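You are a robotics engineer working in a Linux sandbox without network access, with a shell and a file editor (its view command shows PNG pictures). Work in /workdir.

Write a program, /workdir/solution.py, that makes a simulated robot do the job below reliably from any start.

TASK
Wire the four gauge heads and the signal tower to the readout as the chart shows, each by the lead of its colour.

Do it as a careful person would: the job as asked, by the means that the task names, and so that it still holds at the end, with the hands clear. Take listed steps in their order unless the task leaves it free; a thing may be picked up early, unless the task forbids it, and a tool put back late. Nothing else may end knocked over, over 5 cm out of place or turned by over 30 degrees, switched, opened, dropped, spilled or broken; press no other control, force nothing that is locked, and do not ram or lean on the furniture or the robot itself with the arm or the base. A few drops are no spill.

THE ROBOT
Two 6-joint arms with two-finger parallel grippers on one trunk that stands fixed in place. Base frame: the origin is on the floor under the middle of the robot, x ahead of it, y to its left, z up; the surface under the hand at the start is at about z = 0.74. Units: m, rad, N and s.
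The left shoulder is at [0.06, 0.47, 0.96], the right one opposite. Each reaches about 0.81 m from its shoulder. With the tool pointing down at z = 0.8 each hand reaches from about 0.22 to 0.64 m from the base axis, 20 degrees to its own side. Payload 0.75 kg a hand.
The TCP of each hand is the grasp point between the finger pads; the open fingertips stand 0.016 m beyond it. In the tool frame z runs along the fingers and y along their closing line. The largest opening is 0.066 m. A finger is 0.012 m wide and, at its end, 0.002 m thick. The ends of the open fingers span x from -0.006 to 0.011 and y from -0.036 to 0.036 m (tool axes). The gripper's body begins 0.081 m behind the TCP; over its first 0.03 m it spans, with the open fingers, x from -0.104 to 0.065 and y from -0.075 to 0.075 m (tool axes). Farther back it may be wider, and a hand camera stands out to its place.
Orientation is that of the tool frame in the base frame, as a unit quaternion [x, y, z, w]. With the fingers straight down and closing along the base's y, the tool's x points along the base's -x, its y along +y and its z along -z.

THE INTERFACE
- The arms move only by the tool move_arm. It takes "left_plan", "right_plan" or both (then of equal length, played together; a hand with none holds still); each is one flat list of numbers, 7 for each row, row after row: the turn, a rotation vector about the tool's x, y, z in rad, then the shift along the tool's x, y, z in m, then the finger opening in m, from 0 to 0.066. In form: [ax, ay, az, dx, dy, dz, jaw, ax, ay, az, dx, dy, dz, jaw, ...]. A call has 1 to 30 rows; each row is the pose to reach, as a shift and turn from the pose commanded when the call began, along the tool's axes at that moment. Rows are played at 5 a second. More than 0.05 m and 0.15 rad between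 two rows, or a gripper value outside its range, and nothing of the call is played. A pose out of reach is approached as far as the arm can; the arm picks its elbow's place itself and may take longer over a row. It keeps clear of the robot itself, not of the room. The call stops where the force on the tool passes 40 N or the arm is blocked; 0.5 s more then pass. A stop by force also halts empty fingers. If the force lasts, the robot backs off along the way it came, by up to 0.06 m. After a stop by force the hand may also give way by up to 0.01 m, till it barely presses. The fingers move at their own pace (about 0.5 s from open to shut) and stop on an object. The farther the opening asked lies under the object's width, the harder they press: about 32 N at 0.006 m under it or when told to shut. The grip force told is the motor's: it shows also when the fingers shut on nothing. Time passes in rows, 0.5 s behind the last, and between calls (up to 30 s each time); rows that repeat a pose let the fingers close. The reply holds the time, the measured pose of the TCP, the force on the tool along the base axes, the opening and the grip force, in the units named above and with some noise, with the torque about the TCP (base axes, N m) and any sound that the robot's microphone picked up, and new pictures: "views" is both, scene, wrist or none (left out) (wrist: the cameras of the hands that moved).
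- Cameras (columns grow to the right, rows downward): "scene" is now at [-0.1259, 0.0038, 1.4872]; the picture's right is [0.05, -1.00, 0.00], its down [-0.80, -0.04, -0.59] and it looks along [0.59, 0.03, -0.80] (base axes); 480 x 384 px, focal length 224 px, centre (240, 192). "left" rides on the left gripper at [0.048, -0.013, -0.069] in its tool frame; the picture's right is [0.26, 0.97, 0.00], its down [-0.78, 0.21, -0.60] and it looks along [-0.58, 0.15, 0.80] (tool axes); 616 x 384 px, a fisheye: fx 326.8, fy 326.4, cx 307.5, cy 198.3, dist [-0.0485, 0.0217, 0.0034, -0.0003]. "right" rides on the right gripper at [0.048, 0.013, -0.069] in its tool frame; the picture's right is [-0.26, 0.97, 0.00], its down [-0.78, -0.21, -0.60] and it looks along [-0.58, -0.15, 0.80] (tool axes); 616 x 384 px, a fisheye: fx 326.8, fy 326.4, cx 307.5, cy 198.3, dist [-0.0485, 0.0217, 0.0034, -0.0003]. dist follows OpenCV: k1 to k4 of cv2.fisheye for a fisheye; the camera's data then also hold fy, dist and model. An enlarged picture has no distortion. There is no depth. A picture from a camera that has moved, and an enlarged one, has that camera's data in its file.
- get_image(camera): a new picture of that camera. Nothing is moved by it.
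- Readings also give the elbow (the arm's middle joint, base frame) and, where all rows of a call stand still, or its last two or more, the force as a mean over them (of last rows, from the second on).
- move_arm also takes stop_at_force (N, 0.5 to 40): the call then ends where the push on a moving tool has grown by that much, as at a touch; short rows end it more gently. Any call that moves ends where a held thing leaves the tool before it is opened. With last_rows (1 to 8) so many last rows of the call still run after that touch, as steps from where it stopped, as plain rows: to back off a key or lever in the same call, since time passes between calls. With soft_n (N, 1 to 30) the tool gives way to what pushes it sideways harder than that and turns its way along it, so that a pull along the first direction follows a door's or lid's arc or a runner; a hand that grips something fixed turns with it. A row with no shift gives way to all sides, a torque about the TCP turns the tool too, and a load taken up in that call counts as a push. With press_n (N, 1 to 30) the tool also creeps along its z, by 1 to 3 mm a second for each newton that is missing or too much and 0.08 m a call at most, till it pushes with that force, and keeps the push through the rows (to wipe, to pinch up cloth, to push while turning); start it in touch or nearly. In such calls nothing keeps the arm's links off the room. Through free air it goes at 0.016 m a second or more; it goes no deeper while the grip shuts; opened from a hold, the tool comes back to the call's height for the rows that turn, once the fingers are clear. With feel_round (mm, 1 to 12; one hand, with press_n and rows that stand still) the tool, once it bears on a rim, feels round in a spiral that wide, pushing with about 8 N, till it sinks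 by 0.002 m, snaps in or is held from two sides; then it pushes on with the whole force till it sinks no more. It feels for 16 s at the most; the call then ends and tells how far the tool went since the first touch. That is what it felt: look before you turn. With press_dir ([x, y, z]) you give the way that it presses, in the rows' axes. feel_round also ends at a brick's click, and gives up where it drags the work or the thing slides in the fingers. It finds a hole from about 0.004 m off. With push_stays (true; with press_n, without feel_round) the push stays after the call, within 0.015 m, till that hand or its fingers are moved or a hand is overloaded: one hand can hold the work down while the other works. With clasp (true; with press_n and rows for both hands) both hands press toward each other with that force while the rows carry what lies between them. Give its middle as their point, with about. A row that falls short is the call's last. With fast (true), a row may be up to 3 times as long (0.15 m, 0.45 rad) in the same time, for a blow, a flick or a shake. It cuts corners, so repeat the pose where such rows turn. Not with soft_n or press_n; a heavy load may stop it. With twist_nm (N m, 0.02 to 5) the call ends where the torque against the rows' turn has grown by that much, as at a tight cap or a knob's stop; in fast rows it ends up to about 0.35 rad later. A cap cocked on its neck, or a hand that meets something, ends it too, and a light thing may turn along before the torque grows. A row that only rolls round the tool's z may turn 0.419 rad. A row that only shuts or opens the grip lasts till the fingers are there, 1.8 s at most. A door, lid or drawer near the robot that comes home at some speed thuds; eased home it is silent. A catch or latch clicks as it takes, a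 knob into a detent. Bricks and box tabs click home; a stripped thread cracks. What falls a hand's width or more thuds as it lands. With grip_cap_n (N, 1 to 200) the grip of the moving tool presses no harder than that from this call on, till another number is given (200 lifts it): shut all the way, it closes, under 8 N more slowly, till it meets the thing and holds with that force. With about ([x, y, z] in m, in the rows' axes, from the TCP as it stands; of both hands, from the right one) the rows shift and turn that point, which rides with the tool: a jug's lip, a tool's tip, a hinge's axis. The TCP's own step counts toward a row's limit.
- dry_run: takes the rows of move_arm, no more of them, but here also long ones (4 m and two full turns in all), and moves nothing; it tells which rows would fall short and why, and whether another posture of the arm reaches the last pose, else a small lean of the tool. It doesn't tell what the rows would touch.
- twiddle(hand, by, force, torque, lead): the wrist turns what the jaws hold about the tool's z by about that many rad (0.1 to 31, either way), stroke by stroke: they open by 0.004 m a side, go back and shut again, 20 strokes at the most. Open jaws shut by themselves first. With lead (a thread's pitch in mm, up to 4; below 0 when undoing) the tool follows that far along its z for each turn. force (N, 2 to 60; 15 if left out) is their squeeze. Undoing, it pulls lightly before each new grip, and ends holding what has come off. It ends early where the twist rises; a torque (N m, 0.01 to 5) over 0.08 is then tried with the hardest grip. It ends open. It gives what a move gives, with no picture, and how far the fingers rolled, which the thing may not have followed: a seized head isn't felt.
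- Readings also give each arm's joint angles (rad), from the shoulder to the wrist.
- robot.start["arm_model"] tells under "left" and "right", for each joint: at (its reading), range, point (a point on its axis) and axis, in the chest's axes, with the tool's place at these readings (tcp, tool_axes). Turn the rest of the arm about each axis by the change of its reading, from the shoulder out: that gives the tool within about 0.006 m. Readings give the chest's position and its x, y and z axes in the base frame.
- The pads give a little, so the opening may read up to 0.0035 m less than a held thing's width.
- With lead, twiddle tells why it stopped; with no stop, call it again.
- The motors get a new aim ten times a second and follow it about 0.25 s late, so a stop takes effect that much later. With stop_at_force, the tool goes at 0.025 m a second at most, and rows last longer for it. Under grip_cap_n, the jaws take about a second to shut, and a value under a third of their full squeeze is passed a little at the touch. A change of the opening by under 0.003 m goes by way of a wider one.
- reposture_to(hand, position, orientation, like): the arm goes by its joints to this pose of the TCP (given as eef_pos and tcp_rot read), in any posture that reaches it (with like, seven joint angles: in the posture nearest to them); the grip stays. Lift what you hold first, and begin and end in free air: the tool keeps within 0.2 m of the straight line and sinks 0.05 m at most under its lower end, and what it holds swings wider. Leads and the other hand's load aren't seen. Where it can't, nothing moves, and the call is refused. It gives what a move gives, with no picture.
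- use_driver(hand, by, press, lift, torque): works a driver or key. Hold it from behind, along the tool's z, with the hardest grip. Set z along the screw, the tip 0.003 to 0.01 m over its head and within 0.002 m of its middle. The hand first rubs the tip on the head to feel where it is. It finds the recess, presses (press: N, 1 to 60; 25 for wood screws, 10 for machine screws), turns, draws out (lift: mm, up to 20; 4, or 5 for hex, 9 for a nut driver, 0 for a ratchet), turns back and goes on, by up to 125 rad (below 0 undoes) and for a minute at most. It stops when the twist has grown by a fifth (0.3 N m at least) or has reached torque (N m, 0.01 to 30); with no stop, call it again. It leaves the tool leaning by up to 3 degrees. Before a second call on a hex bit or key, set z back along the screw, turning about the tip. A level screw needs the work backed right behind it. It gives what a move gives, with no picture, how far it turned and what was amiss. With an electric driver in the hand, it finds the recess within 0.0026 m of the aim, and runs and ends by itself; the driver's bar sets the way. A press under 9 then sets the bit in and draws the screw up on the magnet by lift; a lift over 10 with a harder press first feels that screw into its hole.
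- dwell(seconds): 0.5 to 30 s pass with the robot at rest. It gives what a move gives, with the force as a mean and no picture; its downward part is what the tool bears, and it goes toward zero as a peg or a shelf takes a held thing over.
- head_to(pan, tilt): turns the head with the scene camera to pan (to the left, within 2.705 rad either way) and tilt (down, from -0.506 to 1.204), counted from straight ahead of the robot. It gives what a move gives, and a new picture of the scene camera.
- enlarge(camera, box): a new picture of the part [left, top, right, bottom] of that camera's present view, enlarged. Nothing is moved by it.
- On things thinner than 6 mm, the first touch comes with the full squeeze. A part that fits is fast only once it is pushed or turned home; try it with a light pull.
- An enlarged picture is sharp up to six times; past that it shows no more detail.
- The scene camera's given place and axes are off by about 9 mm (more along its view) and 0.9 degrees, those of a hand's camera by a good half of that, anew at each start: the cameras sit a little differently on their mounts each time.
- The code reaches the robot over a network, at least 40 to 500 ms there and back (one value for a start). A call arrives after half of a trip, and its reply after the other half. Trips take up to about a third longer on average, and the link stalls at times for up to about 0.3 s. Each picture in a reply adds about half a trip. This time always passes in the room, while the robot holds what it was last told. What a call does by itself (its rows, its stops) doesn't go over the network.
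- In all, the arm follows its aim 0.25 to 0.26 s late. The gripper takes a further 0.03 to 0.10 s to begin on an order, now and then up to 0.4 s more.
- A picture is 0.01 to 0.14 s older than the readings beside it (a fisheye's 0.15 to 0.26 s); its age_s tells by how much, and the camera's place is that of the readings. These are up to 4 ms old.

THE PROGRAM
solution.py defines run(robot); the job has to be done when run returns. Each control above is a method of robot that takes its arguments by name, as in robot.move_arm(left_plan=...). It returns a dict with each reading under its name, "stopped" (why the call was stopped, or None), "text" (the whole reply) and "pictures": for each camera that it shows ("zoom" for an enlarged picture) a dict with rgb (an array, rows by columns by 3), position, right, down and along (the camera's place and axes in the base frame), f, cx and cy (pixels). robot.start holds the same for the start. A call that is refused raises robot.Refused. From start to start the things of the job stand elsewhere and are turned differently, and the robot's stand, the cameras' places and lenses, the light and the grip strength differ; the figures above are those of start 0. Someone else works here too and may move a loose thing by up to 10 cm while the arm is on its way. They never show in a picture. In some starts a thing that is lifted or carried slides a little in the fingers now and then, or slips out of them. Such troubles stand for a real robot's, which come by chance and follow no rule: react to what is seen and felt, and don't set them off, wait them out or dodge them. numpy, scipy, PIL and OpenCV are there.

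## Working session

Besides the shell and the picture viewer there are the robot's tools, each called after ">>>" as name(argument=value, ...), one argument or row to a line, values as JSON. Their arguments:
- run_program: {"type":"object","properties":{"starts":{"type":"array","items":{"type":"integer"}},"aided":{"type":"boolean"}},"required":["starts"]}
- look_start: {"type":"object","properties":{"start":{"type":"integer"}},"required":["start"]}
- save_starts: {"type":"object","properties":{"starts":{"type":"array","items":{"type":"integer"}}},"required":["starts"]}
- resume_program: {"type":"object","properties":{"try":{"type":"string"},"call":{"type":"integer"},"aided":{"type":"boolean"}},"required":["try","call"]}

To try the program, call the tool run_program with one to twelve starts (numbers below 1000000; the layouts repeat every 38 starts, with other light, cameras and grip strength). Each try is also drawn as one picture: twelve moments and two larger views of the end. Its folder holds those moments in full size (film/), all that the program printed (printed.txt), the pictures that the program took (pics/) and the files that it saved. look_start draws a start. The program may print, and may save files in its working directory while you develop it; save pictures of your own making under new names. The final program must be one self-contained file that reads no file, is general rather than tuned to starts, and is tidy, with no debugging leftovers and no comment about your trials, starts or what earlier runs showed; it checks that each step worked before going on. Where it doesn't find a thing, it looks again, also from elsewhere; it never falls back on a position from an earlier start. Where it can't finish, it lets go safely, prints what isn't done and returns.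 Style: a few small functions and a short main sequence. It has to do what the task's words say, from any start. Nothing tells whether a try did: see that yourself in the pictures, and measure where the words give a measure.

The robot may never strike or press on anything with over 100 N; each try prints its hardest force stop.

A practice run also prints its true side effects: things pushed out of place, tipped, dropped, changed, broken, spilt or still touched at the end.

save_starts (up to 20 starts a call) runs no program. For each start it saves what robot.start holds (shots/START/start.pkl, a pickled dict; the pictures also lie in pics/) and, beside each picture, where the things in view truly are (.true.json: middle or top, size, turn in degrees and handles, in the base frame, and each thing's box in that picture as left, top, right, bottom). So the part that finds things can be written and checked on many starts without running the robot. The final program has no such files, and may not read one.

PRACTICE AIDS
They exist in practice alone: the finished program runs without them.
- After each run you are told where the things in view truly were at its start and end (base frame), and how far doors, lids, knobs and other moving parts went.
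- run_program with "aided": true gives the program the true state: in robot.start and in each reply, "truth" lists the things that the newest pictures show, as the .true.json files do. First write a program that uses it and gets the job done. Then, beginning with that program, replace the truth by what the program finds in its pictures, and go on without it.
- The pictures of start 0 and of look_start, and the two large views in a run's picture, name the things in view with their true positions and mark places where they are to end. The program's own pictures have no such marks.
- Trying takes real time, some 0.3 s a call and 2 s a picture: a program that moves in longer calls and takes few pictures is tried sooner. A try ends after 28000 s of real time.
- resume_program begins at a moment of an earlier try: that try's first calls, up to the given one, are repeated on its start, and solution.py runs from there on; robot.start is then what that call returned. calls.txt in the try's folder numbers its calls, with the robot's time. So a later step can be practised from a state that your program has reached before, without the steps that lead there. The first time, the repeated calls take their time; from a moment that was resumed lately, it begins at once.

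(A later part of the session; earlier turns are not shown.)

```bash
cd /workdir && ls && wc -l src/*.py trace.py solution.py && cat build.sh
```

```text
__pycache__
an1.py
an2.py
an3.py
an4.py
an5.py
an6.py
build.sh
dev.py
ed.py
exp_arm.py
exp_arm2.py
exp_base.py
exp_kin.py
last.py
mock.py
mont.py
ms.py
pics
runs
shots
sm.sh
solution.py
src
st.py
start0
t0.py
t1.py
t2.py
t3.py
t4.py
t5.py
t6.py
t7.py
tmp
trace.py
   105 src/a_geometry.py
   375 src/b_vision.py
   149 src/c_arm.py
    88 src/d_calibration.py
   216 src/e_bench.py
   142 src/f_plan.py
   139 src/g_job.py
    41 src/i_main.py
    99 trace.py
  1354 solution.py
  2708 total
#!/bin/bash
cd /workdir; if [ "$1" = final ]; then cat src/*.py > solution.py; else cat src/*.py trace.py > solution.py; fi; python3 -m py_compile solution.py; wc -l solution.py
```

```bash
cd /workdir && cat src/a_geometry.py src/b_vision.py
```

```text
"""Wires the gauge heads and the signal tower to the readout as the chart shows.

Poses are 4x4 matrices in the base frame. A socket's frame lies in its mouth, x pointing
inward. A plug's frame lies in its front face, x along the pin, so the two coincide once the
plug is home. A hand's frame lies between the fingertips, x away from its camera, z up the fingers.
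"""
import itertools
import re
from contextlib import suppress
from dataclasses import dataclass
from functools import cache

import cv2
import numpy as np
from scipy.optimize import least_squares, linear_sum_assignment
from scipy.spatial.transform import Rotation

TABLE_Z = 0.74
SOCKET_Z = TABLE_Z + 0.03
PLATFORM_EDGE, PLATFORM_Z = 0.18, 0.835
PIN, BODY, BOOT, CABLE = 0.013, 0.028, 0.010, 0.42
PLUG_RADIUS, PORT_PITCH = 0.00735, 0.046
PORT_RING = ((0.0091, -1),)                # (radius, +1 if lighter inside) on the readout
HEAD_RING = ((0.0086, 1), (0.0064, -1))    # the same on a gauge head or the tower
HUES = {"red": 0, "yellow": 48, "green": 135, "blue": 218}
COLOURS = (*HUES, "black")


class Setback(Exception):
    """A step did not work; the job goes on from a fresh look."""


# ---------------------------------------------------------------- geometry

def frame(turn=(0, 0, 0), place=(0, 0, 0)):
    result = np.eye(4)
    result[:3, :3] = cv2.Rodrigues(np.asarray(turn, float))[0]
    result[:3, 3] = place
    return result


def pose(x=0.0, y=0.0, z=0.0, yaw=0.0, roll=0.0, tilt=0.0):
    """Angles in degrees; a positive tilt raises the x axis."""
    turn = Rotation.from_euler("ZXY", [yaw, roll, -tilt], degrees=True)
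    return frame(turn.as_rotvec(), (x, y, z))


def turn_of(matrix):
    return Rotation.from_matrix(matrix[:3, :3]).as_rotvec()


def yaw_of(matrix):
    return np.degrees(np.arctan2(matrix[1, 0], matrix[0, 0]))


def apply(matrix, points):
    return np.asarray(points) @ matrix[:3, :3].T + matrix[:3, 3]


def distance(a, b):
    return np.linalg.norm(a[:3, 3] - b[:3, 3])


def unit(vectors):
    return vectors / (np.linalg.norm(vectors, axis=-1, keepdims=True) + 1e-12)


def lattice(xs, ys, zs=(0.0,)):
    return np.array(list(itertools.product(xs, ys, zs)), float)


def circles(*sections):
    """Points on circles about the x axis, each given as (x, radius)."""
    angles = np.linspace(0, 2 * np.pi, 72, endpoint=False)
    return np.vstack([np.stack([np.full(72, x), r * np.cos(angles), r * np.sin(angles)], 1)
                      for x, r in sections])


def levelled(matrix):
    return pose(*matrix[:3, 3], yaw_of(matrix))


def middle_of(plug):
    return apply(plug, (-BODY / 2, 0, 0))


def between(start, end, step):
    """Evenly spaced poses after start, up to end."""
    turn, shift = turn_of(inverse(start) @ end), (inverse(start) @ end)[:3, 3]
    count = int(max(np.linalg.norm(shift) / step, np.linalg.norm(turn) / 0.14)) + 1
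    return [start @ frame(turn * k / count, shift * k / count) for k in range(1, count + 1)]


def clearance(points, boxes):
    """The least distance from points to boxes, each (pose, low corner, high corner); below 0 inside."""
    least = np.inf
    for at, low, high in boxes:
        local = apply(inverse(at), points)
        beyond = np.maximum(low - local, local - high)
        gaps = np.linalg.norm(np.maximum(beyond, 0), axis=1) + np.minimum(beyond.max(1), 0)
        least = min(least, gaps.min())
    return least


inverse = np.linalg.inv


# ---------------------------------------------------------------- pictures

def given_pose(picture):
    result = frame(place=picture["position"])
    axes = np.array([picture["right"], picture["down"], picture["along"]]).T
    result[:3, :3] = Rotation.from_matrix(axes).as_matrix()
    return result


class View:
    """A picture with its lens and the pose of its camera."""

    def __init__(self, picture, camera):
        self.rgb = np.asarray(picture["rgb"], np.float32)
        self.camera = camera
        self.focal = np.array([picture["f"], picture.get("fy", picture["f"])])
        self.centre = np.array([picture["cx"], picture["cy"]]) - 0.5
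        self.fisheye = picture["dist"] if picture.get("model") == "fisheye" else None

    def stretch(self, angle):
        return np.polyval([*self.fisheye[::-1], 1], angle ** 2)

    def project(self, points):
        local = apply(inverse(self.camera), points)
        across, depth = local[..., :2], local[..., 2:]
        if self.fisheye is None:
            return self.centre + self.focal * across / np.maximum(depth, 1e-3)
        angle = np.arctan2(np.linalg.norm(across, axis=-1, keepdims=True), depth)
        return self.centre + self.focal * unit(across) * angle * self.stretch(angle)

    def rays(self, pixels):
        """Unit directions in the camera's frame."""
        flat = (np.asarray(pixels) - self.centre) / self.focal
        radius = np.linalg.norm(flat, axis=-1, keepdims=True)
        angle = np.arctan(radius)
        if self.fisheye is not None:
            for _ in range(8):
                angle = radius / self.stretch(angle)
        return np.concatenate([unit(flat) * np.sin(angle), np.cos(angle)], -1)

    def on_level(self, pixel, z):
        ray = self.camera[:3, :3] @ self.rays(pixel)
        return self.camera[:3, 3] + ray * (z - self.camera[2, 3]) / min(ray[2], -1e-3)

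    def plane(self, corner, right, down, size):
        """The picture as it lies on a plane; right and down are the steps of one pixel."""
        columns, rows = np.meshgrid(np.arange(size[0]), np.arange(size[1]))
        points = corner + columns[..., None] * np.array(right) + rows[..., None] * np.array(down)
        return cv2.remap(self.rgb, self.project(points).astype(np.float32), None, cv2.INTER_LINEAR)


def sample(image, pixels):
    return cv2.remap(image, pixels.astype(np.float32), None, cv2.INTER_LINEAR,
                     borderMode=cv2.BORDER_REPLICATE)


def blur(image, sigma):
    return cv2.GaussianBlur(image.astype(np.float32), (0, 0), sigma)


def ramp(values, zero, one):
    return np.clip((values - zero) / (one - zero), 0, 1).astype(np.float32)


def morph(mask, operation, size):
    kernel = cv2.getStructuringElement(cv2.MORPH_ELLIPSE, (size, size))
    return cv2.morphologyEx(mask.astype(np.uint8), operation, kernel) > 0


def blobs(mask):
    """The label image, and (label, left, top, width, height, area) of each connected part."""
    count, labels, stats, _ = cv2.connectedComponentsWithStats(mask.astype(np.uint8))
    return labels, [(k, *stats[k]) for k in range(1, count)]


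def likeness(rgb, colour):
    """From 0 to 1: how much each pixel looks like a lead of that colour."""
    hue, saturation, value = cv2.split(cv2.cvtColor(rgb, cv2.COLOR_RGB2HSV))
    strength = saturation * value / (value + 6)
    if colour == "black":
        return ramp(value / (np.percentile(value[::4, ::4], 93) + 1), 0.62, 0.2) * ramp(strength, 0.5, 0.33)
    off = np.abs((hue - HUES[colour] + 180) % 360 - 180)
    floor = 0.45 if colour == "yellow" else 0.33
    return ramp(strength, floor, floor + 0.28) * ramp(off, 32, 22)


# ---------------------------------------------------------------- fitting shapes to edges

def outline(view, at, corners, count=72):
    """Points round the silhouette of a convex shape, and their outward normals in the picture."""
    pixels = view.project(apply(at, corners))
    ring = cv2.convexHull(pixels.astype(np.float32), returnPoints=False).ravel()
    ring = np.append(ring, ring[0])
    walked = np.r_[0, np.cumsum(np.linalg.norm(np.diff(pixels[ring], axis=0), axis=1))]
    stops = np.linspace(0, walked[-1], count, endpoint=False)
    points = np.stack([np.interp(stops, walked, corners[ring, k]) for k in range(3)], 1)
    pixels = view.project(apply(at, points))
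    normals = unit((np.roll(pixels, -1, 0) - np.roll(pixels, 1, 0))[:, ::-1] * (1, -1))
    return points, normals * np.sign(np.sum(normals * (pixels - pixels.mean(0))))


def search_shape(view, parts, guess, spread, scale):
    """The change of pose, in units of spread, that gives the most contrast across the outlines."""
    rng = np.random.default_rng(0)
    edges = [(*outline(view, guess, corners, 36), blur(field, max(0.6, 0.0005 * scale)))
             for corners, field in parts]
    best = np.zeros((1, 6))
    for width, count in ((1.2, 4000), (0.35, 1500), (0.12, 1000)):
        tries = best[np.arange(count) % len(best)] + rng.normal(0, width, (count, 6))
        tries[:len(best)] = best
        tries *= spread > 0
        turns = Rotation.from_rotvec(tries[:, :3] * spread[:3]).as_matrix()
        score = -0.003 * np.sum(tries ** 2, 1)
        for points, normals, field in edges:
            moved = points @ turns.transpose(0, 2, 1) + (tries[:, 3:] * spread[3:])[:, None]
            pixels, step = view.project(apply(guess, moved)), normals * max(1.2, 0.001 * scale)
            contrast = sample(field, pixels - step) - sample(field, pixels + step)
            score += np.clip(contrast, -0.1, 0.6).mean(1) / len(edges)
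        best = tries[np.argsort(-score)[:20]]
    return best[0]


def nearest_edges(field, pixels, normals, reach):
    """How far along each normal the field falls most steeply, and by how much it falls there."""
    steps = np.linspace(-reach, reach, 41)
    line = pixels[:, None] + normals[:, None] * steps[:, None]
    fall = sample(field, line - normals[:, None]) - sample(field, line + normals[:, None])
    peak = np.argmax(np.sqrt(np.maximum(fall, 0)) * (1 - 0.3 * (steps / reach) ** 2), 1)
    for _ in range(4):
        near = np.clip(peak[:, None] + (-1, 0, 1), 0, 40)
        peak = np.clip(peak + np.argmax(np.take_along_axis(fall, near, 1), 1) - 1, 0, 40)
    return steps[peak], fall[np.arange(len(peak)), peak] * (peak % 40 > 0)


def fit_shape(view, parts, guess, spread):
    """Fits convex parts, each (corners, field that is high inside it), near a guessed pose.

    spread holds the doubt about the guess: three turns and three shifts in its own axes.
    Returns the pose and the share of the outline that lies on an edge.
    """
    spread = np.array(spread, float)
    scale = view.focal[0] / distance(view.camera, guess)
    tolerance = max(0.5, 0.00022 * scale)

    def placed(change):
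        return guess @ frame(*np.split(change * spread, 2))

    change = search_shape(view, parts, guess, spread, scale)
    fields = [blur(field, max(0.5, 0.00008 * scale)) for _, field in parts]
    for reach in (0.0014, 0.001, 0.001, 0.0007, 0.0007, 0.0006, 0.0006):
        normal, pull, found = np.eye(6), -change, []
        for (corners, _), field in zip(parts, fields):
            points, normals = outline(view, placed(change), corners)
            pixels = view.project(apply(placed(change), points))
            miss, fall = nearest_edges(field, pixels, normals, max(2.0, reach * scale))
            nudged = [view.project(apply(placed(change + d), points)) for d in np.eye(6) * 1e-3]
            slopes = np.sum((np.array(nudged) - pixels) * normals, 2) * 1e3
            weight = np.clip(fall / 0.08 - 0.4, 0, 1) / (1 + (miss / tolerance) ** 2)
            weighted = slopes * weight / tolerance ** 2
            normal, pull = normal + weighted @ slopes.T, pull + weighted @ miss
            found.append((fall > 0.05) & (np.abs(miss) < 1.6 * tolerance))
        change = change + np.linalg.solve(normal, pull)
    return placed(change), np.mean(found)


def fit_ring(view, ring, guess, spread):
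    grey = view.rgb.mean(2)
    around = sample(grey, view.project(apply(guess, circles((0, 0.004), (0, 0.008), (0, 0.012))))[None])
    grey = grey / (np.percentile(around, 95) + 5)
    return fit_shape(view, [(circles((0, r)), sign * grey) for r, sign in ring], guess, spread)


def fit_plug(view, colour, guess, spread):
    bevel = 0.0007
    body = circles((0, PLUG_RADIUS - bevel), (-bevel, PLUG_RADIUS),
                   (bevel - BODY, PLUG_RADIUS), (-BODY, PLUG_RADIUS - bevel))
    boot = circles((-BODY, 0.0051), (-BODY - BOOT, 0.0032))
    dark = -0.6 * np.log(view.rgb.max(2) + 12)
    field = dark if colour == "black" else likeness(view.rgb, colour)
    return fit_shape(view, [(body, field), (boot, dark)], guess, spread)


# ---------------------------------------------------------------- sockets, labels and the chart

@dataclass(eq=False)
class Socket:
    at: np.ndarray
    ring: tuple
    word: np.ndarray
    tower: bool
    colour: str = ""
    done: bool = False


def ring_marks(view):
    """(kind of ring, middle pixel, long diameter) of all that is shaped like a socket's ring."""
    grey = blur(view.rgb.mean(2), 0.5)
    ground = cv2.medianBlur(np.clip(grey, 0, 255).astype(np.uint8), 61) + 2.0
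    ratio = cv2.resize(grey / ground, None, fx=2, fy=2, interpolation=cv2.INTER_CUBIC)
    masks = [(HEAD_RING, ratio > level) for level in (1.5, 1.25, 1.8, 1.05, 0.85)]
    masks += [(PORT_RING, ratio < level) for level in (0.7, 0.55, 0.85)]
    marks = []
    for ring, mask in masks:
        contours, links = cv2.findContours(mask.astype(np.uint8), cv2.RETR_CCOMP, cv2.CHAIN_APPROX_NONE)
        for k, contour in enumerate(contours):
            if links[0, k, 3] >= 0 or not 45 < len(contour) < 400:
                continue
            middle, (short, long), angle = cv2.fitEllipse(contour)
            local = (contour[:, 0] - middle) @ frame((0, 0, np.radians(angle)))[:2, :2]
            if not short > 0.3 * long or np.std(np.linalg.norm(2 * local / (short, long), axis=1)) > 0.05:
                continue
            pixel = np.array(middle) / 2 - 0.25
            if all(np.linalg.norm(pixel - other) > 5 or long / 2 > 1.35 * size for _, other, size in marks):
                marks.append((ring, pixel, long / 2))
    return marks


def word_image(ink, shortest):
    """The letters in a patch of ink, levelled and scaled to one size; None if there are none."""
    ink = np.clip(ink / (np.percentile(ink, 99) + 1e-6), 0, 1).astype(np.float32)
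    labels, parts = blobs(ink > 0.5)
    letters = np.isin(labels, [k for k, x, y, w, h, area in parts
                               if h >= shortest and area > 0.2 * w * h and min(x, y) > 0
                               and x + w < ink.shape[1] and y + h < ink.shape[0]])
    rows, columns = np.nonzero(letters)
    if len(rows) < 3 * shortest ** 2:
        return None
    slope = min(np.linspace(-0.3, 0.3, 61),
                key=lambda s: np.ptp(np.percentile(rows - s * columns, (3, 97))))
    top, bottom = np.percentile(rows - slope * columns, (2, 98))
    left, right = np.percentile(columns, (0.3, 99.7))
    x, y = np.meshgrid(left + (right - left) * np.linspace(-0.03, 1.03, 120),
                       top + (bottom - top) * np.linspace(-0.1, 1.1, 24))
    return blur(sample(ink, np.dstack([x, y + slope * x])), 1.0)


def word_match(a, b):
    scores = []
    for slant in np.linspace(-0.4, 0.4, 9):
        shear = np.array([[1, slant, 3 - 12 * slant], [0, 1, 1]])
        scores.append(cv2.matchTemplate(cv2.warpAffine(a, shear, (126, 26)), b, cv2.TM_CCOEFF_NORMED).max())
    return max(scores)


def read_label(view, at, ring):
    half, step = (0.025 if ring is PORT_RING else 0.05), 0.0004
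    grey = view.plane(apply(at, (0, half, 0.036)), -step * at[:3, 1], (0, 0, -step),
                      (int(2 * half / step), 72)).mean(2)
    operation = cv2.MORPH_BLACKHAT if ring is PORT_RING else cv2.MORPH_TOPHAT
    return word_image(cv2.morphologyEx(grey, operation, np.ones((17, 17), np.uint8)), 10)


def has_lamp(view, at):
    """Whether coloured lamps stand on the housing of this socket."""
    points = lattice((0.045,), (-0.008, 0, 0.008), np.linspace(0.06, 0.11, 8))
    rgb = sample(view.rgb, view.project(apply(at, points))[None])
    return sum(likeness(rgb, colour).mean() for colour in ("red", "green")) > 0.5


def find_sockets(view):
    sockets = []
    for ring, pixel, diameter in ring_marks(view):
        place = view.on_level(pixel, SOCKET_Z)
        size = diameter / view.focal[0] * np.linalg.norm(place - view.camera[:3, 3])
        if not (0.014 < size < 0.025 and 0.3 < place[0] < 0.9 and abs(place[1]) < 0.75):
            continue
        at, found = max((fit_ring(view, ring, pose(*place, yaw), (0, 0, 0.25, 0.001, 0.001, 0))
                         for yaw in (-20, 20)), key=lambda fit: fit[1])
        word = read_label(view, at, ring) if found > 0.55 and abs(yaw_of(at)) < 65 else None
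        if word is not None and all(distance(at, other.at) > 0.02 for other in sockets):
            sockets.append(Socket(at, ring, word, has_lamp(view, at)))
    return sockets


def chart_word(grey, end, length, span):
    """The word beside one end of a drawn lead; span is how far it may reach, in lead lengths."""
    x, y = np.meshgrid(np.arange(*sorted((0, span)), 0.004), np.arange(-0.16, 0.12, 0.004))
    patch = blur(sample(grey, end + x[..., None] * length + y[..., None] * (0, length[0])), 1.2)
    ink = cv2.morphologyEx(patch, cv2.MORPH_BLACKHAT, np.ones((21, 21), np.uint8))
    for line in ((1, 41), (41, 1)):
        ink -= cv2.morphologyEx(ink, cv2.MORPH_OPEN, np.ones(line, np.uint8))
    return word_image(cv2.morphologyEx(ink, cv2.MORPH_OPEN, np.ones((3, 3), np.uint8)), 12)


def read_chart(view, readout):
    """For each colour whose row shows: the words at the two ends of its drawn lead."""
    step = 0.0008
    rgb = view.plane(apply(readout, (0.2, 0.4, 0.36)), -step * readout[:3, 1], (0, 0, -step), (1000, 500))
    grey, rows = rgb.mean(2), {}
    for colour in COLOURS:
        mask = morph(likeness(rgb, colour) > 0.5, cv2.MORPH_OPEN, 3)
        labels, parts = blobs(mask)
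        for k, _, _, width, height, area in parts:
            if not (100 < width < 280 and height < 0.45 * width and area < 0.08 * width ** 2):
                continue
            knobs, ends = blobs(morph(labels == k, cv2.MORPH_OPEN, 11))
            ends = sorted(tuple(np.argwhere(knobs == end[0]).mean(0)[::-1]) for end in ends)
            if len(ends) != 2 or ends[1][0] - ends[0][0] < 0.7 * width:
                continue
            middle, length = np.mean(ends, 0), 1.15 * np.subtract(ends[1], ends[0])
            words = (chart_word(grey, middle - length / 2, length, -0.85),
                     chart_word(grey, middle + length / 2, length, 0.47))
            if all(word is not None for word in words):
                rows[colour] = words
    return rows


# ---------------------------------------------------------------- leads on the bench

class TopView:
    """Where each colour of lead shows on the bench, from above, at a pixel a millimetre."""

    CORNER = np.array([0.1, -0.7, TABLE_Z + PLUG_RADIUS])

    def __init__(self, view, boxes):
        rgb = view.plane(self.CORNER, (0.001, 0, 0), (0, 0.001, 0), (700, 1400))
        hidden = np.zeros(rgb.shape[:2], np.uint8)
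        eye = view.camera[:3, 3]
        for at, low, high in boxes:
            rays = apply(at, lattice(*zip(low, high))) - eye
            shadow = eye + rays * (self.CORNER[2] - eye[2]) / np.minimum(rays[:, 2:], -0.01)
            cv2.fillConvexPoly(hidden, cv2.convexHull(self.pixels(shadow).astype(np.int32)), 1)
        middle = rgb[350:1050:4, 120:380:4].reshape(-1, 3)
        wood = np.median(middle[middle[:, 0] >= 0.6 * np.percentile(middle[:, 0], 97)], 0) + 1
        red, green, blue = cv2.split((blur(rgb, 0.8) + 2) / wood)
        self.bare = ramp(np.abs(np.log(blue / red)), 0.2, 0.1) * ramp(green, 0.2, 0.3)
        labels, parts = blobs(morph(morph(self.bare > 0.5, cv2.MORPH_OPEN, 5), cv2.MORPH_CLOSE, 9))
        self.inland = morph(np.isin(labels, [part[0] for part in parts if part[5] > 9000]), cv2.MORPH_CLOSE, 31)
        self.maps = {colour: likeness(rgb, colour) for colour in HUES}
        grey = (1 - self.bare) * (1 - np.max(list(self.maps.values()), 0)) * (hidden == 0)
        self.maps["black"], self.metal = grey * ramp(green, 0.65, 0.5), grey * ramp(green, 0.45, 0.6)
        self.clutter = np.max(list(self.maps.values()), 0)

    def pixels(self, points):
        return (points[..., :2] - self.CORNER[:2]) * 1000

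    def mean(self, image, at, points):
        return float(sample(image, self.pixels(apply(at, points))[None]).mean())

    def plug_scores(self, colour, middles, yaw):
        own, turn = self.maps[colour], pose(yaw=yaw)[:2, :2]
        pattern = ((own, 1.0, range(-12, 13, 4), (-6, -3, 3, 6)),
                   (own, -0.5, range(-12, 13, 6), (-11, 11)),
                   (own, -0.3, (-21, -18, 18, 21), (-8, 8)),
                   (own, -0.4, (19, 22, 25), (-1, 1)),
                   (self.bare, 0.5, range(-24, 25, 12), (-13, 13)),
                   (self.metal, 0.3, (17, 20, 23), (-1, 1)),
                   (self.maps["black"], 0.3, (-22, -20, -18), (-2, 0, 2)),
                   (own, 0.2, (-34, -31, -28), (0,)))
        return sum(weight * sample(image, middles[:, None] + lattice(xs, ys)[:, :2] @ turn.T).mean(1)
                   for image, weight, xs, ys in pattern)

    def plugs(self, colour):
        """Poses of the plugs of one colour, the clearest first."""
        thick = morph(morph(self.maps[colour] > 0.4, cv2.MORPH_CLOSE, 7), cv2.MORPH_OPEN, 7)
        middles = np.argwhere(thick & (self.inland | (colour != "black")))[:30000, ::-1]
        if not len(middles):
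            return []
        yaws = np.arange(-180, 180, 5)
        scores = np.array([self.plug_scores(colour, middles, yaw) for yaw in yaws])
        found = []
        while scores.max() > 1.6:
            turn, k = np.unravel_index(scores.argmax(), scores.shape)
            found.append(pose(*(self.CORNER + (*middles[k] / 1000, 0)), yaws[turn]) @ pose(BODY / 2))
            scores[:, np.linalg.norm(middles - middles[k], axis=1) < 14] = 0
        return found


@dataclass(eq=False)
class Plug:
    at: np.ndarray
    colour: str
    top: TopView
```

```bash
cd /workdir && cat src/c_arm.py src/d_calibration.py src/e_bench.py
```

```text
# ---------------------------------------------------------------- an arm

FINGERTIP = frame((0, np.pi, 0), (0.0075, 0, 0.0165))      # the hand's frame in the tool's
STICTION = np.array([3.5, 12, 7, 4, 4, 2]) * 1e-3           # rad that a joint trails its aim
WIDE, AJAR, SHUT = 0.066, 0.029, 0.0


@cache
def hand_points(opening):
    """Points on the fingers, the gripper's body, its cameras and the wrist."""
    parts = [lattice((-0.012, 0.025), np.linspace(-0.075, 0.075, 11), (0.09, 0.118)),
             lattice((0.045, 0.065, 0.085, 0.105), (-0.025, 0, 0.025), (0.115, 0.155)),
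             lattice((-0.058, -0.041), (-0.027, 0, 0.027), (0.08, 0.105)),
             lattice((-0.035, 0.035), (-0.035, 0.035), (0.16, 0.2, 0.25))]
    for height in (0, 0.008, 0.016, 0.025, 0.035, 0.045, 0.055, 0.065, 0.078):
        grown = min(height, 0.065)
        side = opening / 2 + 0.002 + 0.28 * grown
        parts.append(lattice(np.linspace(-0.31 * grown, 0.009 + 0.41 * grown, 4), (-side, side), (height,)))
    return np.vstack(parts)


class Arm:
    """An arm with soft joints whose readings are off by errors that calibration finds."""

    def __init__(self, robot, side):
        model, chest = robot.start["arm_model"][side], np.array(robot.start["chest position"])
        axes, points, self.rest, self.limits = (np.delete(model[key], 2, 0)
                                                for key in ("axis", "point", "at", "range"))
        self.axes, self.points = unit(axes), points + chest
        self.tool_at_rest = frame(turn_of(np.transpose(model["tool_axes"])), model["tcp"] + chest)
        self.robot, self.side, self.sign = robot, side, 1 if side == "left" else -1
        self.take(robot.start)
        self.aim, self.jaw = self.tool, WIDE
        self.mount = inverse(self.tool @ FINGERTIP) @ given_pose(robot.start["pictures"][side])
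        self.errors = np.zeros(12)                           # joint offsets, base shift, camera turn
        self.lags = np.array([-STICTION, STICTION])          # when turning back, and forth

    def chain(self, angles):
        """The tool's pose at these angles, and its Jacobian."""
        link, axes, points = np.eye(4), [], []
        for axis, point, angle in zip(self.axes, self.points, angles - self.rest):
            axes.append(link[:3, :3] @ axis)
            points.append(apply(link, point))
            joint = frame(axis * angle)
            joint[:3, 3] = point - joint[:3, :3] @ point
            link = link @ joint
        tool = link @ self.tool_at_rest
        return tool, np.hstack([axes, np.cross(axes, tool[:3, 3] - points)]).T

    def unchain(self, goal, angles):
        for _ in range(25):
            tool, jacobian = self.chain(angles)
            miss = np.r_[turn_of(goal[:3, :3] @ tool[:3, :3].T), goal[:3, 3] - tool[:3, 3]]
            if np.abs(miss).max() < 1e-5:
                break
            step = np.linalg.solve(jacobian.T @ jacobian + 1e-5 * np.eye(6), jacobian.T @ miss)
            angles = angles + step * min(1, 0.5 / np.abs(step).max())
        return angles

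    def hand_at(self, angles):
        return frame(place=self.errors[6:9]) @ self.chain(angles + self.errors[:6])[0] @ FINGERTIP

    def camera_at(self, angles):
        return self.hand_at(angles) @ frame(self.errors[9:]) @ self.mount

    def angles_for(self, hand, near):
        tool = frame(place=-self.errors[6:9]) @ hand @ inverse(FINGERTIP)
        return self.unchain(tool, near + self.errors[:6]) - self.errors[:6]

    def posture(self, hand):
        """Joint angles well within the arm's range that put the hand there, or None."""
        wrist = apply(hand, (0.0075, 0, 0.216)) - self.points[1]
        if not 0.12 < np.linalg.norm(wrist) < 0.61:
            return None
        heading = np.arctan2(wrist[1], wrist[0]) * self.axes[0, 2]
        angles = np.array([heading, 0.4, 1.2, 0, 1.3, 0])
        tool, jacobian = self.chain(angles)
        angles[5] = turn_of(hand @ inverse(tool @ FINGERTIP)) @ jacobian[:3, 5]
        angles = (self.angles_for(hand, angles) + np.pi) % (2 * np.pi) - np.pi
        within = np.all((angles > self.limits[:, 0] + 0.08) & (angles < self.limits[:, 1] - 0.08))
        easy = angles[2] > 0.25 and abs(angles[3]) < 2 and angles[4] > 0.2
        return angles if within and easy and distance(self.hand_at(angles), hand) < 0.001 else None

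    @property
    def hand(self):
        return self.hand_at(self.angles)

    @property
    def holding(self):
        return self.jaw == SHUT and self.opening > 0.002

    def take(self, reply):
        self.tool = frame(Rotation.from_quat(reply[self.side + "_tcp_rot"]).as_rotvec(),
                          reply[self.side + "_eef_pos"])
        self.angles = self.unchain(self.tool, np.delete(reply[self.side + "_joint angles"], 2))
        self.opening, self.force = reply[self.side + "_opening"], np.array(reply[self.side + "_force"])
        self.clicked = bool(re.search(r"heard:.*(snap|click)", reply.get("text", "")))

    def play(self, rows):
        plan = [float(value) for row in rows for value in (*turn_of(row), *row[:3, 3], self.jaw)]
        reply = self.robot.move_arm(**{self.side + "_plan": plan})
        self.take(reply)
        self.aim = frame(turn_of(self.aim @ rows[-1]), apply(self.aim, rows[-1][:3, 3]))
        if reply["stopped"] or "commanded pose is now" in reply["text"]:
            self.aim = self.tool
            raise Setback(f"the {self.side} arm fell short ({reply['stopped']})")

    def send(self, postures):
        """Aims the joints at each posture in turn."""
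        aims = [self.aim]
        for angles in postures:
            aims += between(aims[-1], self.chain(angles)[0], 0.048)
        aims = aims[1:] + aims[-1:]
        for first in range(0, len(aims), 30):
            self.play(inverse(self.aim) @ aims[first:first + 30])

    def follow(self, path, learn=True):
        """Moves the hand along poses, leading each joint by as much as it is found to trail."""
        postures = [self.angles]
        for hand in path:
            postures.append(self.angles_for(hand, postures[-1]))
        forth = np.clip((postures[-1] - postures[-2]) / 0.003 + 0.5, 0, 1)
        self.send(np.array(postures[1:]) + self.lags[0] * (1 - forth) + self.lags[1] * forth)
        if learn:
            gain = np.array([0.5, 0.8, 0.6, 0.3, 0.3, 0.3]) * np.where([forth < 0.25, forth > 0.75], 1, 0.3)
            self.lags = np.sort(np.clip(self.lags + gain * (postures[-1] - self.angles), -0.04, 0.04), 0)

    def go(self, hand, tries=1, learn=True):
        for _ in range(tries):
            self.follow(between(self.hand, hand, 0.02), learn)
            if distance(self.hand, hand) < 0.0014:
                break

    def grip(self, opening):
        self.jaw = opening
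        self.play([np.eye(4)] * 3)

    def look(self):
        return View(self.robot.get_image(camera=self.side)["pictures"][self.side], self.camera_at(self.angles))

    def look_at(self, point, width):
        """An enlarged picture, that many metres wide, round a point."""
        view = View(self.robot.start["pictures"][self.side], self.camera_at(self.angles))
        half = min(view.focal[0] * width / 2 / np.linalg.norm(point - view.camera[:3, 3]), 150)
        middle = np.clip(view.project(point), half, np.array(view.rgb.shape[1::-1]) - half)
        reply = self.robot.enlarge(camera=self.side, box=np.r_[middle - half, middle + half].round().tolist())
        return View(reply["pictures"]["zoom"], view.camera)


# ---------------------------------------------------------------- calibration

ARM_DOUBT = np.r_[np.radians([1, 1, 1, 3, 3, 3]), [0.005] * 3, np.radians([0.5] * 3)]
HEAD_DOUBT = np.r_[np.radians([0.8] * 3), 0.007, 0.007, 0.018]
VIEWPOINTS = ((-0.18, 0.06, 0.19, -10, -10, 38), (-0.12, 0.0, 0.11, 0, -20, 30),
              (-0.13, 0.03, 0.12, 40, -10, 25), (-0.10, 0.05, 0.17, 65, 0, 12),
              (-0.12, 0.15, 0.08, 0, 10, 20), (-0.12, 0.24, 0.12, 10, -15, 15),
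              (-0.12, 0.12, 0.12, -45, 0, 30), (-0.10, 0.13, 0.17, -75, 0, 20),
              (-0.19, 0.05, 0.06, -30, 0, 18))


def centre_mount(arm, views):
    """Shifts the hand camera's place so that the open fingertips lie where it sees them."""
    grey = np.max([blur(view.rgb.mean(2), 0.7) for view in views], 0)
    labels, parts = blobs(grey < 0.6 * np.median(grey[:80]))
    fingers = np.isin(labels, [k for k, _, top, _, height, _ in parts if top + height == len(grey)])
    rays = views[0].rays(np.argwhere(fingers)[:, ::-1]) @ arm.mount[:3, :3].T
    rays, eye = rays / -rays[:, 2:], arm.mount[:3, 3]
    x, y, _ = (eye + rays * eye[2]).T
    tips = [rays[np.argmin(np.where(side * y > 0, x + 0.5 * side * y, 1))] for side in (1, -1)]
    seen_from = -np.mean(tips, 0) * arm.opening / (tips[0][1] - tips[1][1])
    if np.linalg.norm(seen_from - eye) < 0.025:
        arm.mount[:3, 3] = seen_from


def match_rings(view, marks, sockets, doubt):
    """(ray in the camera, socket) for the marks that one small turn of the camera explains."""
    seen = view.rays([pixel for _, pixel, _ in marks])
    places = apply(inverse(view.camera), [socket.at[:3, 3] for socket in sockets])
    expected, sizes = unit(places), 0.018 * view.focal[0] / np.linalg.norm(places, axis=1)
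    pairs = np.array([(m, s) for m, (ring, _, size) in enumerate(marks) for s, socket in enumerate(sockets)
                      if ring is socket.ring and 0.7 < size / sizes[s] < 1.4
                      and np.linalg.norm(seen[m] - expected[s]) < 3 * doubt])
    best, most = [], 1.0
    for two in itertools.combinations(pairs, 2):
        m, s = np.transpose(two)
        if m[0] != m[1] and s[0] != s[1]:
            turn = Rotation.align_vectors(expected[s], seen[m])[0]
            miss = np.linalg.norm(turn.apply(seen[pairs[:, 0]]) - expected[pairs[:, 1]], axis=1) / 0.03
            score = np.maximum(1 - miss ** 2, 0).sum() - 0.2 * (turn.magnitude() / doubt) ** 2
            if score > most:
                best, most = pairs[miss < 1], score
    return [(seen[m], sockets[s]) for m, s in best]


def adjust(bench, sightings):
    """Fits the errors of the arms and of the scene camera to (arm, angles, matched rings)."""
    rays = apply(inverse(bench.camera), [socket.at[:3, 3] for socket in bench.sockets])
    doubts = np.r_[HEAD_DOUBT, ARM_DOUBT, ARM_DOUBT]

    def misses(scaled):
        bench.camera_error, bench.arms[0].errors, bench.arms[1].errors = np.split(scaled * doubts, (6, 18))
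        camera = bench.camera
        for socket, ray in zip(bench.sockets, rays @ camera[:3, :3].T):
            socket.at[:3, 3] = camera[:3, 3] + ray * (SOCKET_Z - camera[2, 3]) / ray[2]
        found = [(distance(a.at, b.at) - PORT_PITCH) / 0.0003 for a, b in zip(bench.ports, bench.ports[1:])]
        for arm, angles, matches in sightings:
            into_camera = inverse(arm.camera_at(angles))
            for ray, socket in matches:
                found.extend((unit(apply(into_camera, socket.at[:3, 3])) - ray) / 0.005)
        return np.r_[scaled, np.arcsinh(found)]

    start = np.r_[bench.camera_error, bench.arms[0].errors, bench.arms[1].errors] / doubts
    misses(least_squares(misses, start, method="lm", ftol=1e-3).x)


def calibrate(bench):
    """Each hand looks at the sockets from several sides, which shows how its readings are off."""
    sightings = []
    adjust(bench, sightings)
    bench.align_ports(bench.ports)
    for arm, port in zip(bench.arms, (bench.ports[0], bench.ports[-1])):
        mirror = (1, arm.sign, 1, arm.sign, arm.sign, 1)
        hands = [port.at @ pose(*np.multiply(viewpoint, mirror)) for viewpoint in VIEWPOINTS]
        shots = [(angles, view := arm.look(), ring_marks(view)) for angles in bench.tour(arm, hands)]
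        centre_mount(arm, [view for _, view, _ in shots])
        known = 0
        for angles, view, marks in sorted(shots, key=lambda shot: -len(shot[2])):
            view.camera = arm.camera_at(angles)
            matches = match_rings(view, marks, bench.sockets, 0.03 if known else 0.09) if marks else []
            if len(matches) >= (2 if known else 5):
                known += 1
                sightings.append((arm, angles, matches))
                adjust(bench, sightings)
        if known < 3:
            raise Setback(f"the {arm.side} hand saw too few sockets")


# ---------------------------------------------------------------- the bench

PLATFORM = (np.eye(4), (-0.3, -0.8, 0.6), (PLATFORM_EDGE, 0.8, PLATFORM_Z))
READOUT_SHAPE = ((0, -0.125, -0.03), (0.12, 0.125, 0.09))
HEAD_SHAPE = (((0, -0.045, -0.03), (0.09, 0.045, 0.04)), ((0.02, -0.04, 0), (0.07, 0.04, 0.065)),
              ((0.02, -0.024, 0), (0.085, 0.024, 0.12)))
TOWER_SHAPE = (((0, -0.03, -0.03), (0.09, 0.03, 0.04)), ((0.025, -0.02, 0), (0.065, 0.02, 0.118)))
PLUG_SHAPE = ((-0.05, -0.008, -0.008), (0, 0.008, 0.008))


def shape_of(head):
    return TOWER_SHAPE if head.tower else HEAD_SHAPE


class Bench:
    """The arms, the sockets and what the scene camera last saw."""

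    def __init__(self, robot):
        self.robot = robot
        self.arms = [Arm(robot, "left"), Arm(robot, "right")]
        self.overview = robot.head_to(pan=0, tilt=0.9)["pictures"]["scene"]
        self.camera_error = np.zeros(6)
        self.ports, self.heads, self.plugs = [], [], []
        self.readout = self.top = None

    @property
    def camera(self):
        return given_pose(self.overview) @ frame(*np.split(self.camera_error, 2))

    @property
    def sockets(self):
        return self.ports + self.heads

    def empty(self, colour):
        return [socket for socket in self.sockets if socket.colour == colour and not socket.done]

    def loose(self, colour):
        return [plug for plug in self.plugs if plug.colour == colour]

    def devices(self):
        boxes = [(self.readout, *READOUT_SHAPE)] if self.ports else []
        return boxes + [(head.at, *box) for head in self.heads for box in shape_of(head)]

    def obstacles(self):
        return [PLATFORM, *self.devices(), *((s.at, *PLUG_SHAPE) for s in self.sockets if s.done)]

    def photograph(self, far_point):
        """A sharp picture of the bench up to a point, put together from enlargements."""
        self.overview = self.robot.get_image(camera="scene")["pictures"]["scene"]
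        whole, tile = View(self.overview, self.camera), np.array([80, 64])
        corners = whole.project([(0.2, 0.5, TABLE_Z), (0.2, -0.5, TABLE_Z), far_point])
        counts = np.ceil(np.ptp(corners, axis=0) / tile).astype(int)
        first = np.array([corners[:2, 0].mean(), corners[:2, 1].mean()]) - counts * tile * (0.5, 1)
        first = np.clip(first.astype(int), 0, whole.rgb.shape[1::-1] - counts * tile)
        pictures, tiles = [], []
        for left, top in first + lattice(*map(range, counts))[:, :2].astype(int) * tile:
            box = np.r_[left, top, (left, top) + tile]
            pictures.append(self.robot.enlarge(camera="scene", box=box.tolist())["pictures"]["zoom"])
            rgb = pictures[-1]["rgb"].astype(np.float32)
            small = cv2.resize(rgb, tile, interpolation=cv2.INTER_AREA).sum(2) + 1
            gains = whole.rgb[box[1]:box[3], box[0]:box[2]].sum(2) / small
            tiles.append(rgb * np.median(gains[small >= small.mean()]))
        rgb = np.hstack([np.vstack(column) for column in np.split(np.array(tiles), counts[0])])
        return View({**pictures[0], "rgb": rgb}, self.camera)

    def travel(self, arm, goal, lowest=0.9, load=np.zeros((0, 3))):
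        """Takes the hand to a pose by the shortest way that keeps clear of things."""
        start, last = arm.hand, arm.posture(goal)
        if last is None:
            raise Setback(f"out of the {arm.side} arm's reach")
        points, boxes = np.vstack([hand_points(max(arm.opening, arm.jaw)), load]), self.obstacles()
        turns = [arm.hand_at(angles) for angles in np.linspace(arm.angles, last, 9)]
        turning = 8 * max(np.linalg.norm(turn_of(inverse(a) @ b)) for a, b in zip(turns, turns[1:]))
        step = 0.03 if len(load) else 0.044

        def way(height, back):
            up, over = (frame(place=(0, 0, max(0, height - end[2, 3]))) @ end for end in (start, goal))
            leave, arrive = up[:3, 3] - (back, 0, 0), over[:3, 3] - back * levelled(goal)[:3, 0]
            count = int(max(np.linalg.norm(arrive - leave) / step, turning / 0.125)) + 2
            across = [frame(turn_of(arm.hand_at(angles)), place) for angles, place
                      in zip(np.linspace(arm.angles, last, count), np.linspace(leave, arrive, count))]
            stops = [start, up, *across, over, goal]
            return [hand for a, b in zip(stops, stops[1:]) if np.abs(a - b).max() > 1e-3
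                    for hand in between(a, b, step)] or [goal]

        def cost(path):
            crowding = sum(max(0, 1 - clearance(apply(hand, points), boxes) / 0.015) ** 3 for hand in path)
            return crowding + sum(distance(a, b) for a, b in zip([start] + path, path))

        arm.follow(min((way(lowest + rise, back) for rise in (0, 0.03, 0.06, 0.1, 0.14)
                        for back in (0, 0.04, 0.09)), key=cost))
        if distance(arm.hand, goal) > 0.025:
            raise Setback(f"the {arm.side} hand did not arrive")

    def park(self, arm):
        self.travel(arm, pose(0.28, 0.5 * arm.sign, 1.03), 0.93)

    def tour(self, arm, hands, until=bool):
        """Halts at each of those poses that the hand can safely take, then parks it."""
        arm.jaw = WIDE
        for hand in hands:
            free = clearance(apply(hand, hand_points(WIDE)), self.obstacles()) > 0.025
            if not until() and free and arm.posture(hand) is not None:
                self.travel(arm, hand, 0.88)
                yield arm.angles
        self.park(arm)

    def align_ports(self, seen):
        """Places the readout and all its sockets by those that were seen."""
        left, right = seen[0].at[:3, 3], seen[-1].at[:3, 3]
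        yaw = np.degrees(np.arctan2(right[0] - left[0], left[1] - right[1])) if seen[1:] else yaw_of(seen[0].at)
        sides = {port: PORT_PITCH * ((len(self.ports) - 1) / 2 - k) for k, port in enumerate(self.ports)}
        self.readout = pose(*(left + right) / 2, yaw) @ pose(y=-(sides[seen[0]] + sides[seen[-1]]) / 2)
        for port, side in sides.items():
            port.at = self.readout @ pose(y=side)

    def survey(self):
        """Looks where the sockets and the loose plugs are now, and which sockets are empty."""
        view = self.photograph((max(s.at[0, 3] for s in self.sockets) + 0.03, 0, SOCKET_Z + 0.04))
        found, seen = find_sockets(view), []
        scores = np.array([[word_match(new.word, old.word) - distance(new.at, old.at) - (new.ring is not old.ring)
                            for old in self.sockets] for new in found]).reshape(-1, len(self.sockets))
        for new, old in zip(*linear_sum_assignment(scores, maximize=True)):
            socket = self.sockets[old]
            if scores[new, old] > (0.25 if distance(found[new].at, socket.at) < 0.02 else 0.72):
                socket.at, socket.done = found[new].at, False
                seen.append(socket)
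        if set(seen) & set(self.ports):
            self.align_ports([port for port in self.ports if port in seen])
        self.plugs = []
        self.top = self.note_plugs(view)

    def note_plugs(self, view):
        top = TopView(view, [PLATFORM, *self.devices()])
        for colour in filter(self.empty, COLOURS):
            known = [(s.at, 0.026) for s in self.sockets if s.done and s.colour == colour]
            known += [(plug.at, 0.014) for plug in self.loose(colour)]
            taken = [(view.on_level(view.project(middle_of(at)), TopView.CORNER[2]), reach) for at, reach in known]
            fresh = [at for at in top.plugs(colour)
                     if all(np.linalg.norm(middle_of(at) - place) > reach for place, reach in taken)]
            for at in fresh[:2 - len(taken)]:
                at = fit_plug(view, colour, at, (0, 0, 0.06, 0.0015, 0.0015, 0))[0]
                self.plugs.append(Plug(at, colour, top))
        return top


def assign_colours(bench, chart):
    for end, sockets in enumerate((bench.heads, bench.ports)):
        scores = [[word_match(chart[colour][end], socket.word) if colour in chart else 0.6
                   for colour in COLOURS] for socket in sockets]
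        for k, colour in zip(*linear_sum_assignment(scores, maximize=True)):
            sockets[k].colour = COLOURS[colour]


def search_heads(bench):
    """Looks behind the heads, from both sides, for sockets that they hide."""
    for arm in bench.arms[::-1]:
        hands = [pose(*apply(head.at, (0.12, 0, 0)), yaw) @ pose(-0.11, 0, 0.155, tilt=22)
                 for head in sorted(bench.heads, key=lambda head: -arm.sign * head.at[1, 3])
                 for yaw in (-50 * arm.sign, -25 * arm.sign, 40 * arm.sign)]
        if len(bench.heads) < len(COLOURS):
            for _ in bench.tour(arm, hands, until=lambda: len(bench.heads) == len(COLOURS)):
                view = arm.look_at(apply(arm.hand, (0.045, 0, -0.185)), 0.24)
                fresh = [socket for socket in find_sockets(view) if socket.ring is HEAD_RING
                         and clearance(apply(socket.at, [(0.045, 0, 0)]), bench.devices()) > 0.02]
                bench.heads += fresh[:1]


def search_chart(bench, chart):
    """Reads further rows of the chart with the hand cameras."""
    for arm in bench.arms:
        hands = [bench.readout @ pose(-0.03, side * arm.sign, 0.27, -100 * side * arm.sign, 0, 55)
                 for side in (0.05, 0.15)]
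        if len(chart) < len(COLOURS) - 1:
            for _ in bench.tour(arm, hands):
                view = arm.look_at(apply(bench.readout, (0.2, 0, 0.16)), 0.4)
                chart = read_chart(view, bench.readout) | chart
    return chart


def search_plugs(bench, colour):
    """Looks along the bench with the hand cameras, beginning where most of that lead shows."""
    def complete():
        return len(bench.loose(colour)) >= len(bench.empty(colour))

    shown = (bench.top.maps[colour] * bench.top.inland)[:, :350].sum(1) + 1e-6
    near = TopView.CORNER[1] + np.average(np.arange(len(shown)), weights=shown) / 1000
    for arm in sorted(bench.arms, key=lambda arm: -arm.sign * near):
        hands = [pose(0.29, y * arm.sign, 0.9, -90 * arm.sign)
                 for y in sorted((0.08, 0.2, 0.32, 0.44, 0.56), key=lambda y: abs(y - 0.05 - arm.sign * near))]
        if not complete():
            for _ in bench.tour(arm, hands, until=complete):
                bench.note_plugs(arm.look())


def read_station(bench):
    """Finds the sockets, and from the chart which colour of lead each is to get."""
    view = bench.photograph((0.85, 0, 1.05))
    sockets = sorted(find_sockets(view), key=lambda socket: -socket.at[1, 3])
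    ports, heads = ([s for s in sockets if s.ring is ring] for ring in (PORT_RING, HEAD_RING))
    ports = [a for a in ports if any(abs(distance(a.at, b.at) - PORT_PITCH) < 0.006 for b in ports)]
    if len(ports) != len(COLOURS) or not heads:
        raise Setback("the readout's sockets are not all in view")
    bench.ports, bench.heads = ports, heads
    bench.align_ports(ports)
    calibrate(bench)
    bench.align_ports(ports)
    view.camera = bench.camera
    chart = search_chart(bench, read_chart(view, bench.readout))
    if len(chart) < len(COLOURS) - 1:
        raise Setback("the chart could not be read")
    search_heads(bench)
    assign_colours(bench, chart)
    bench.heads = [head for head in bench.heads if head.colour]
```

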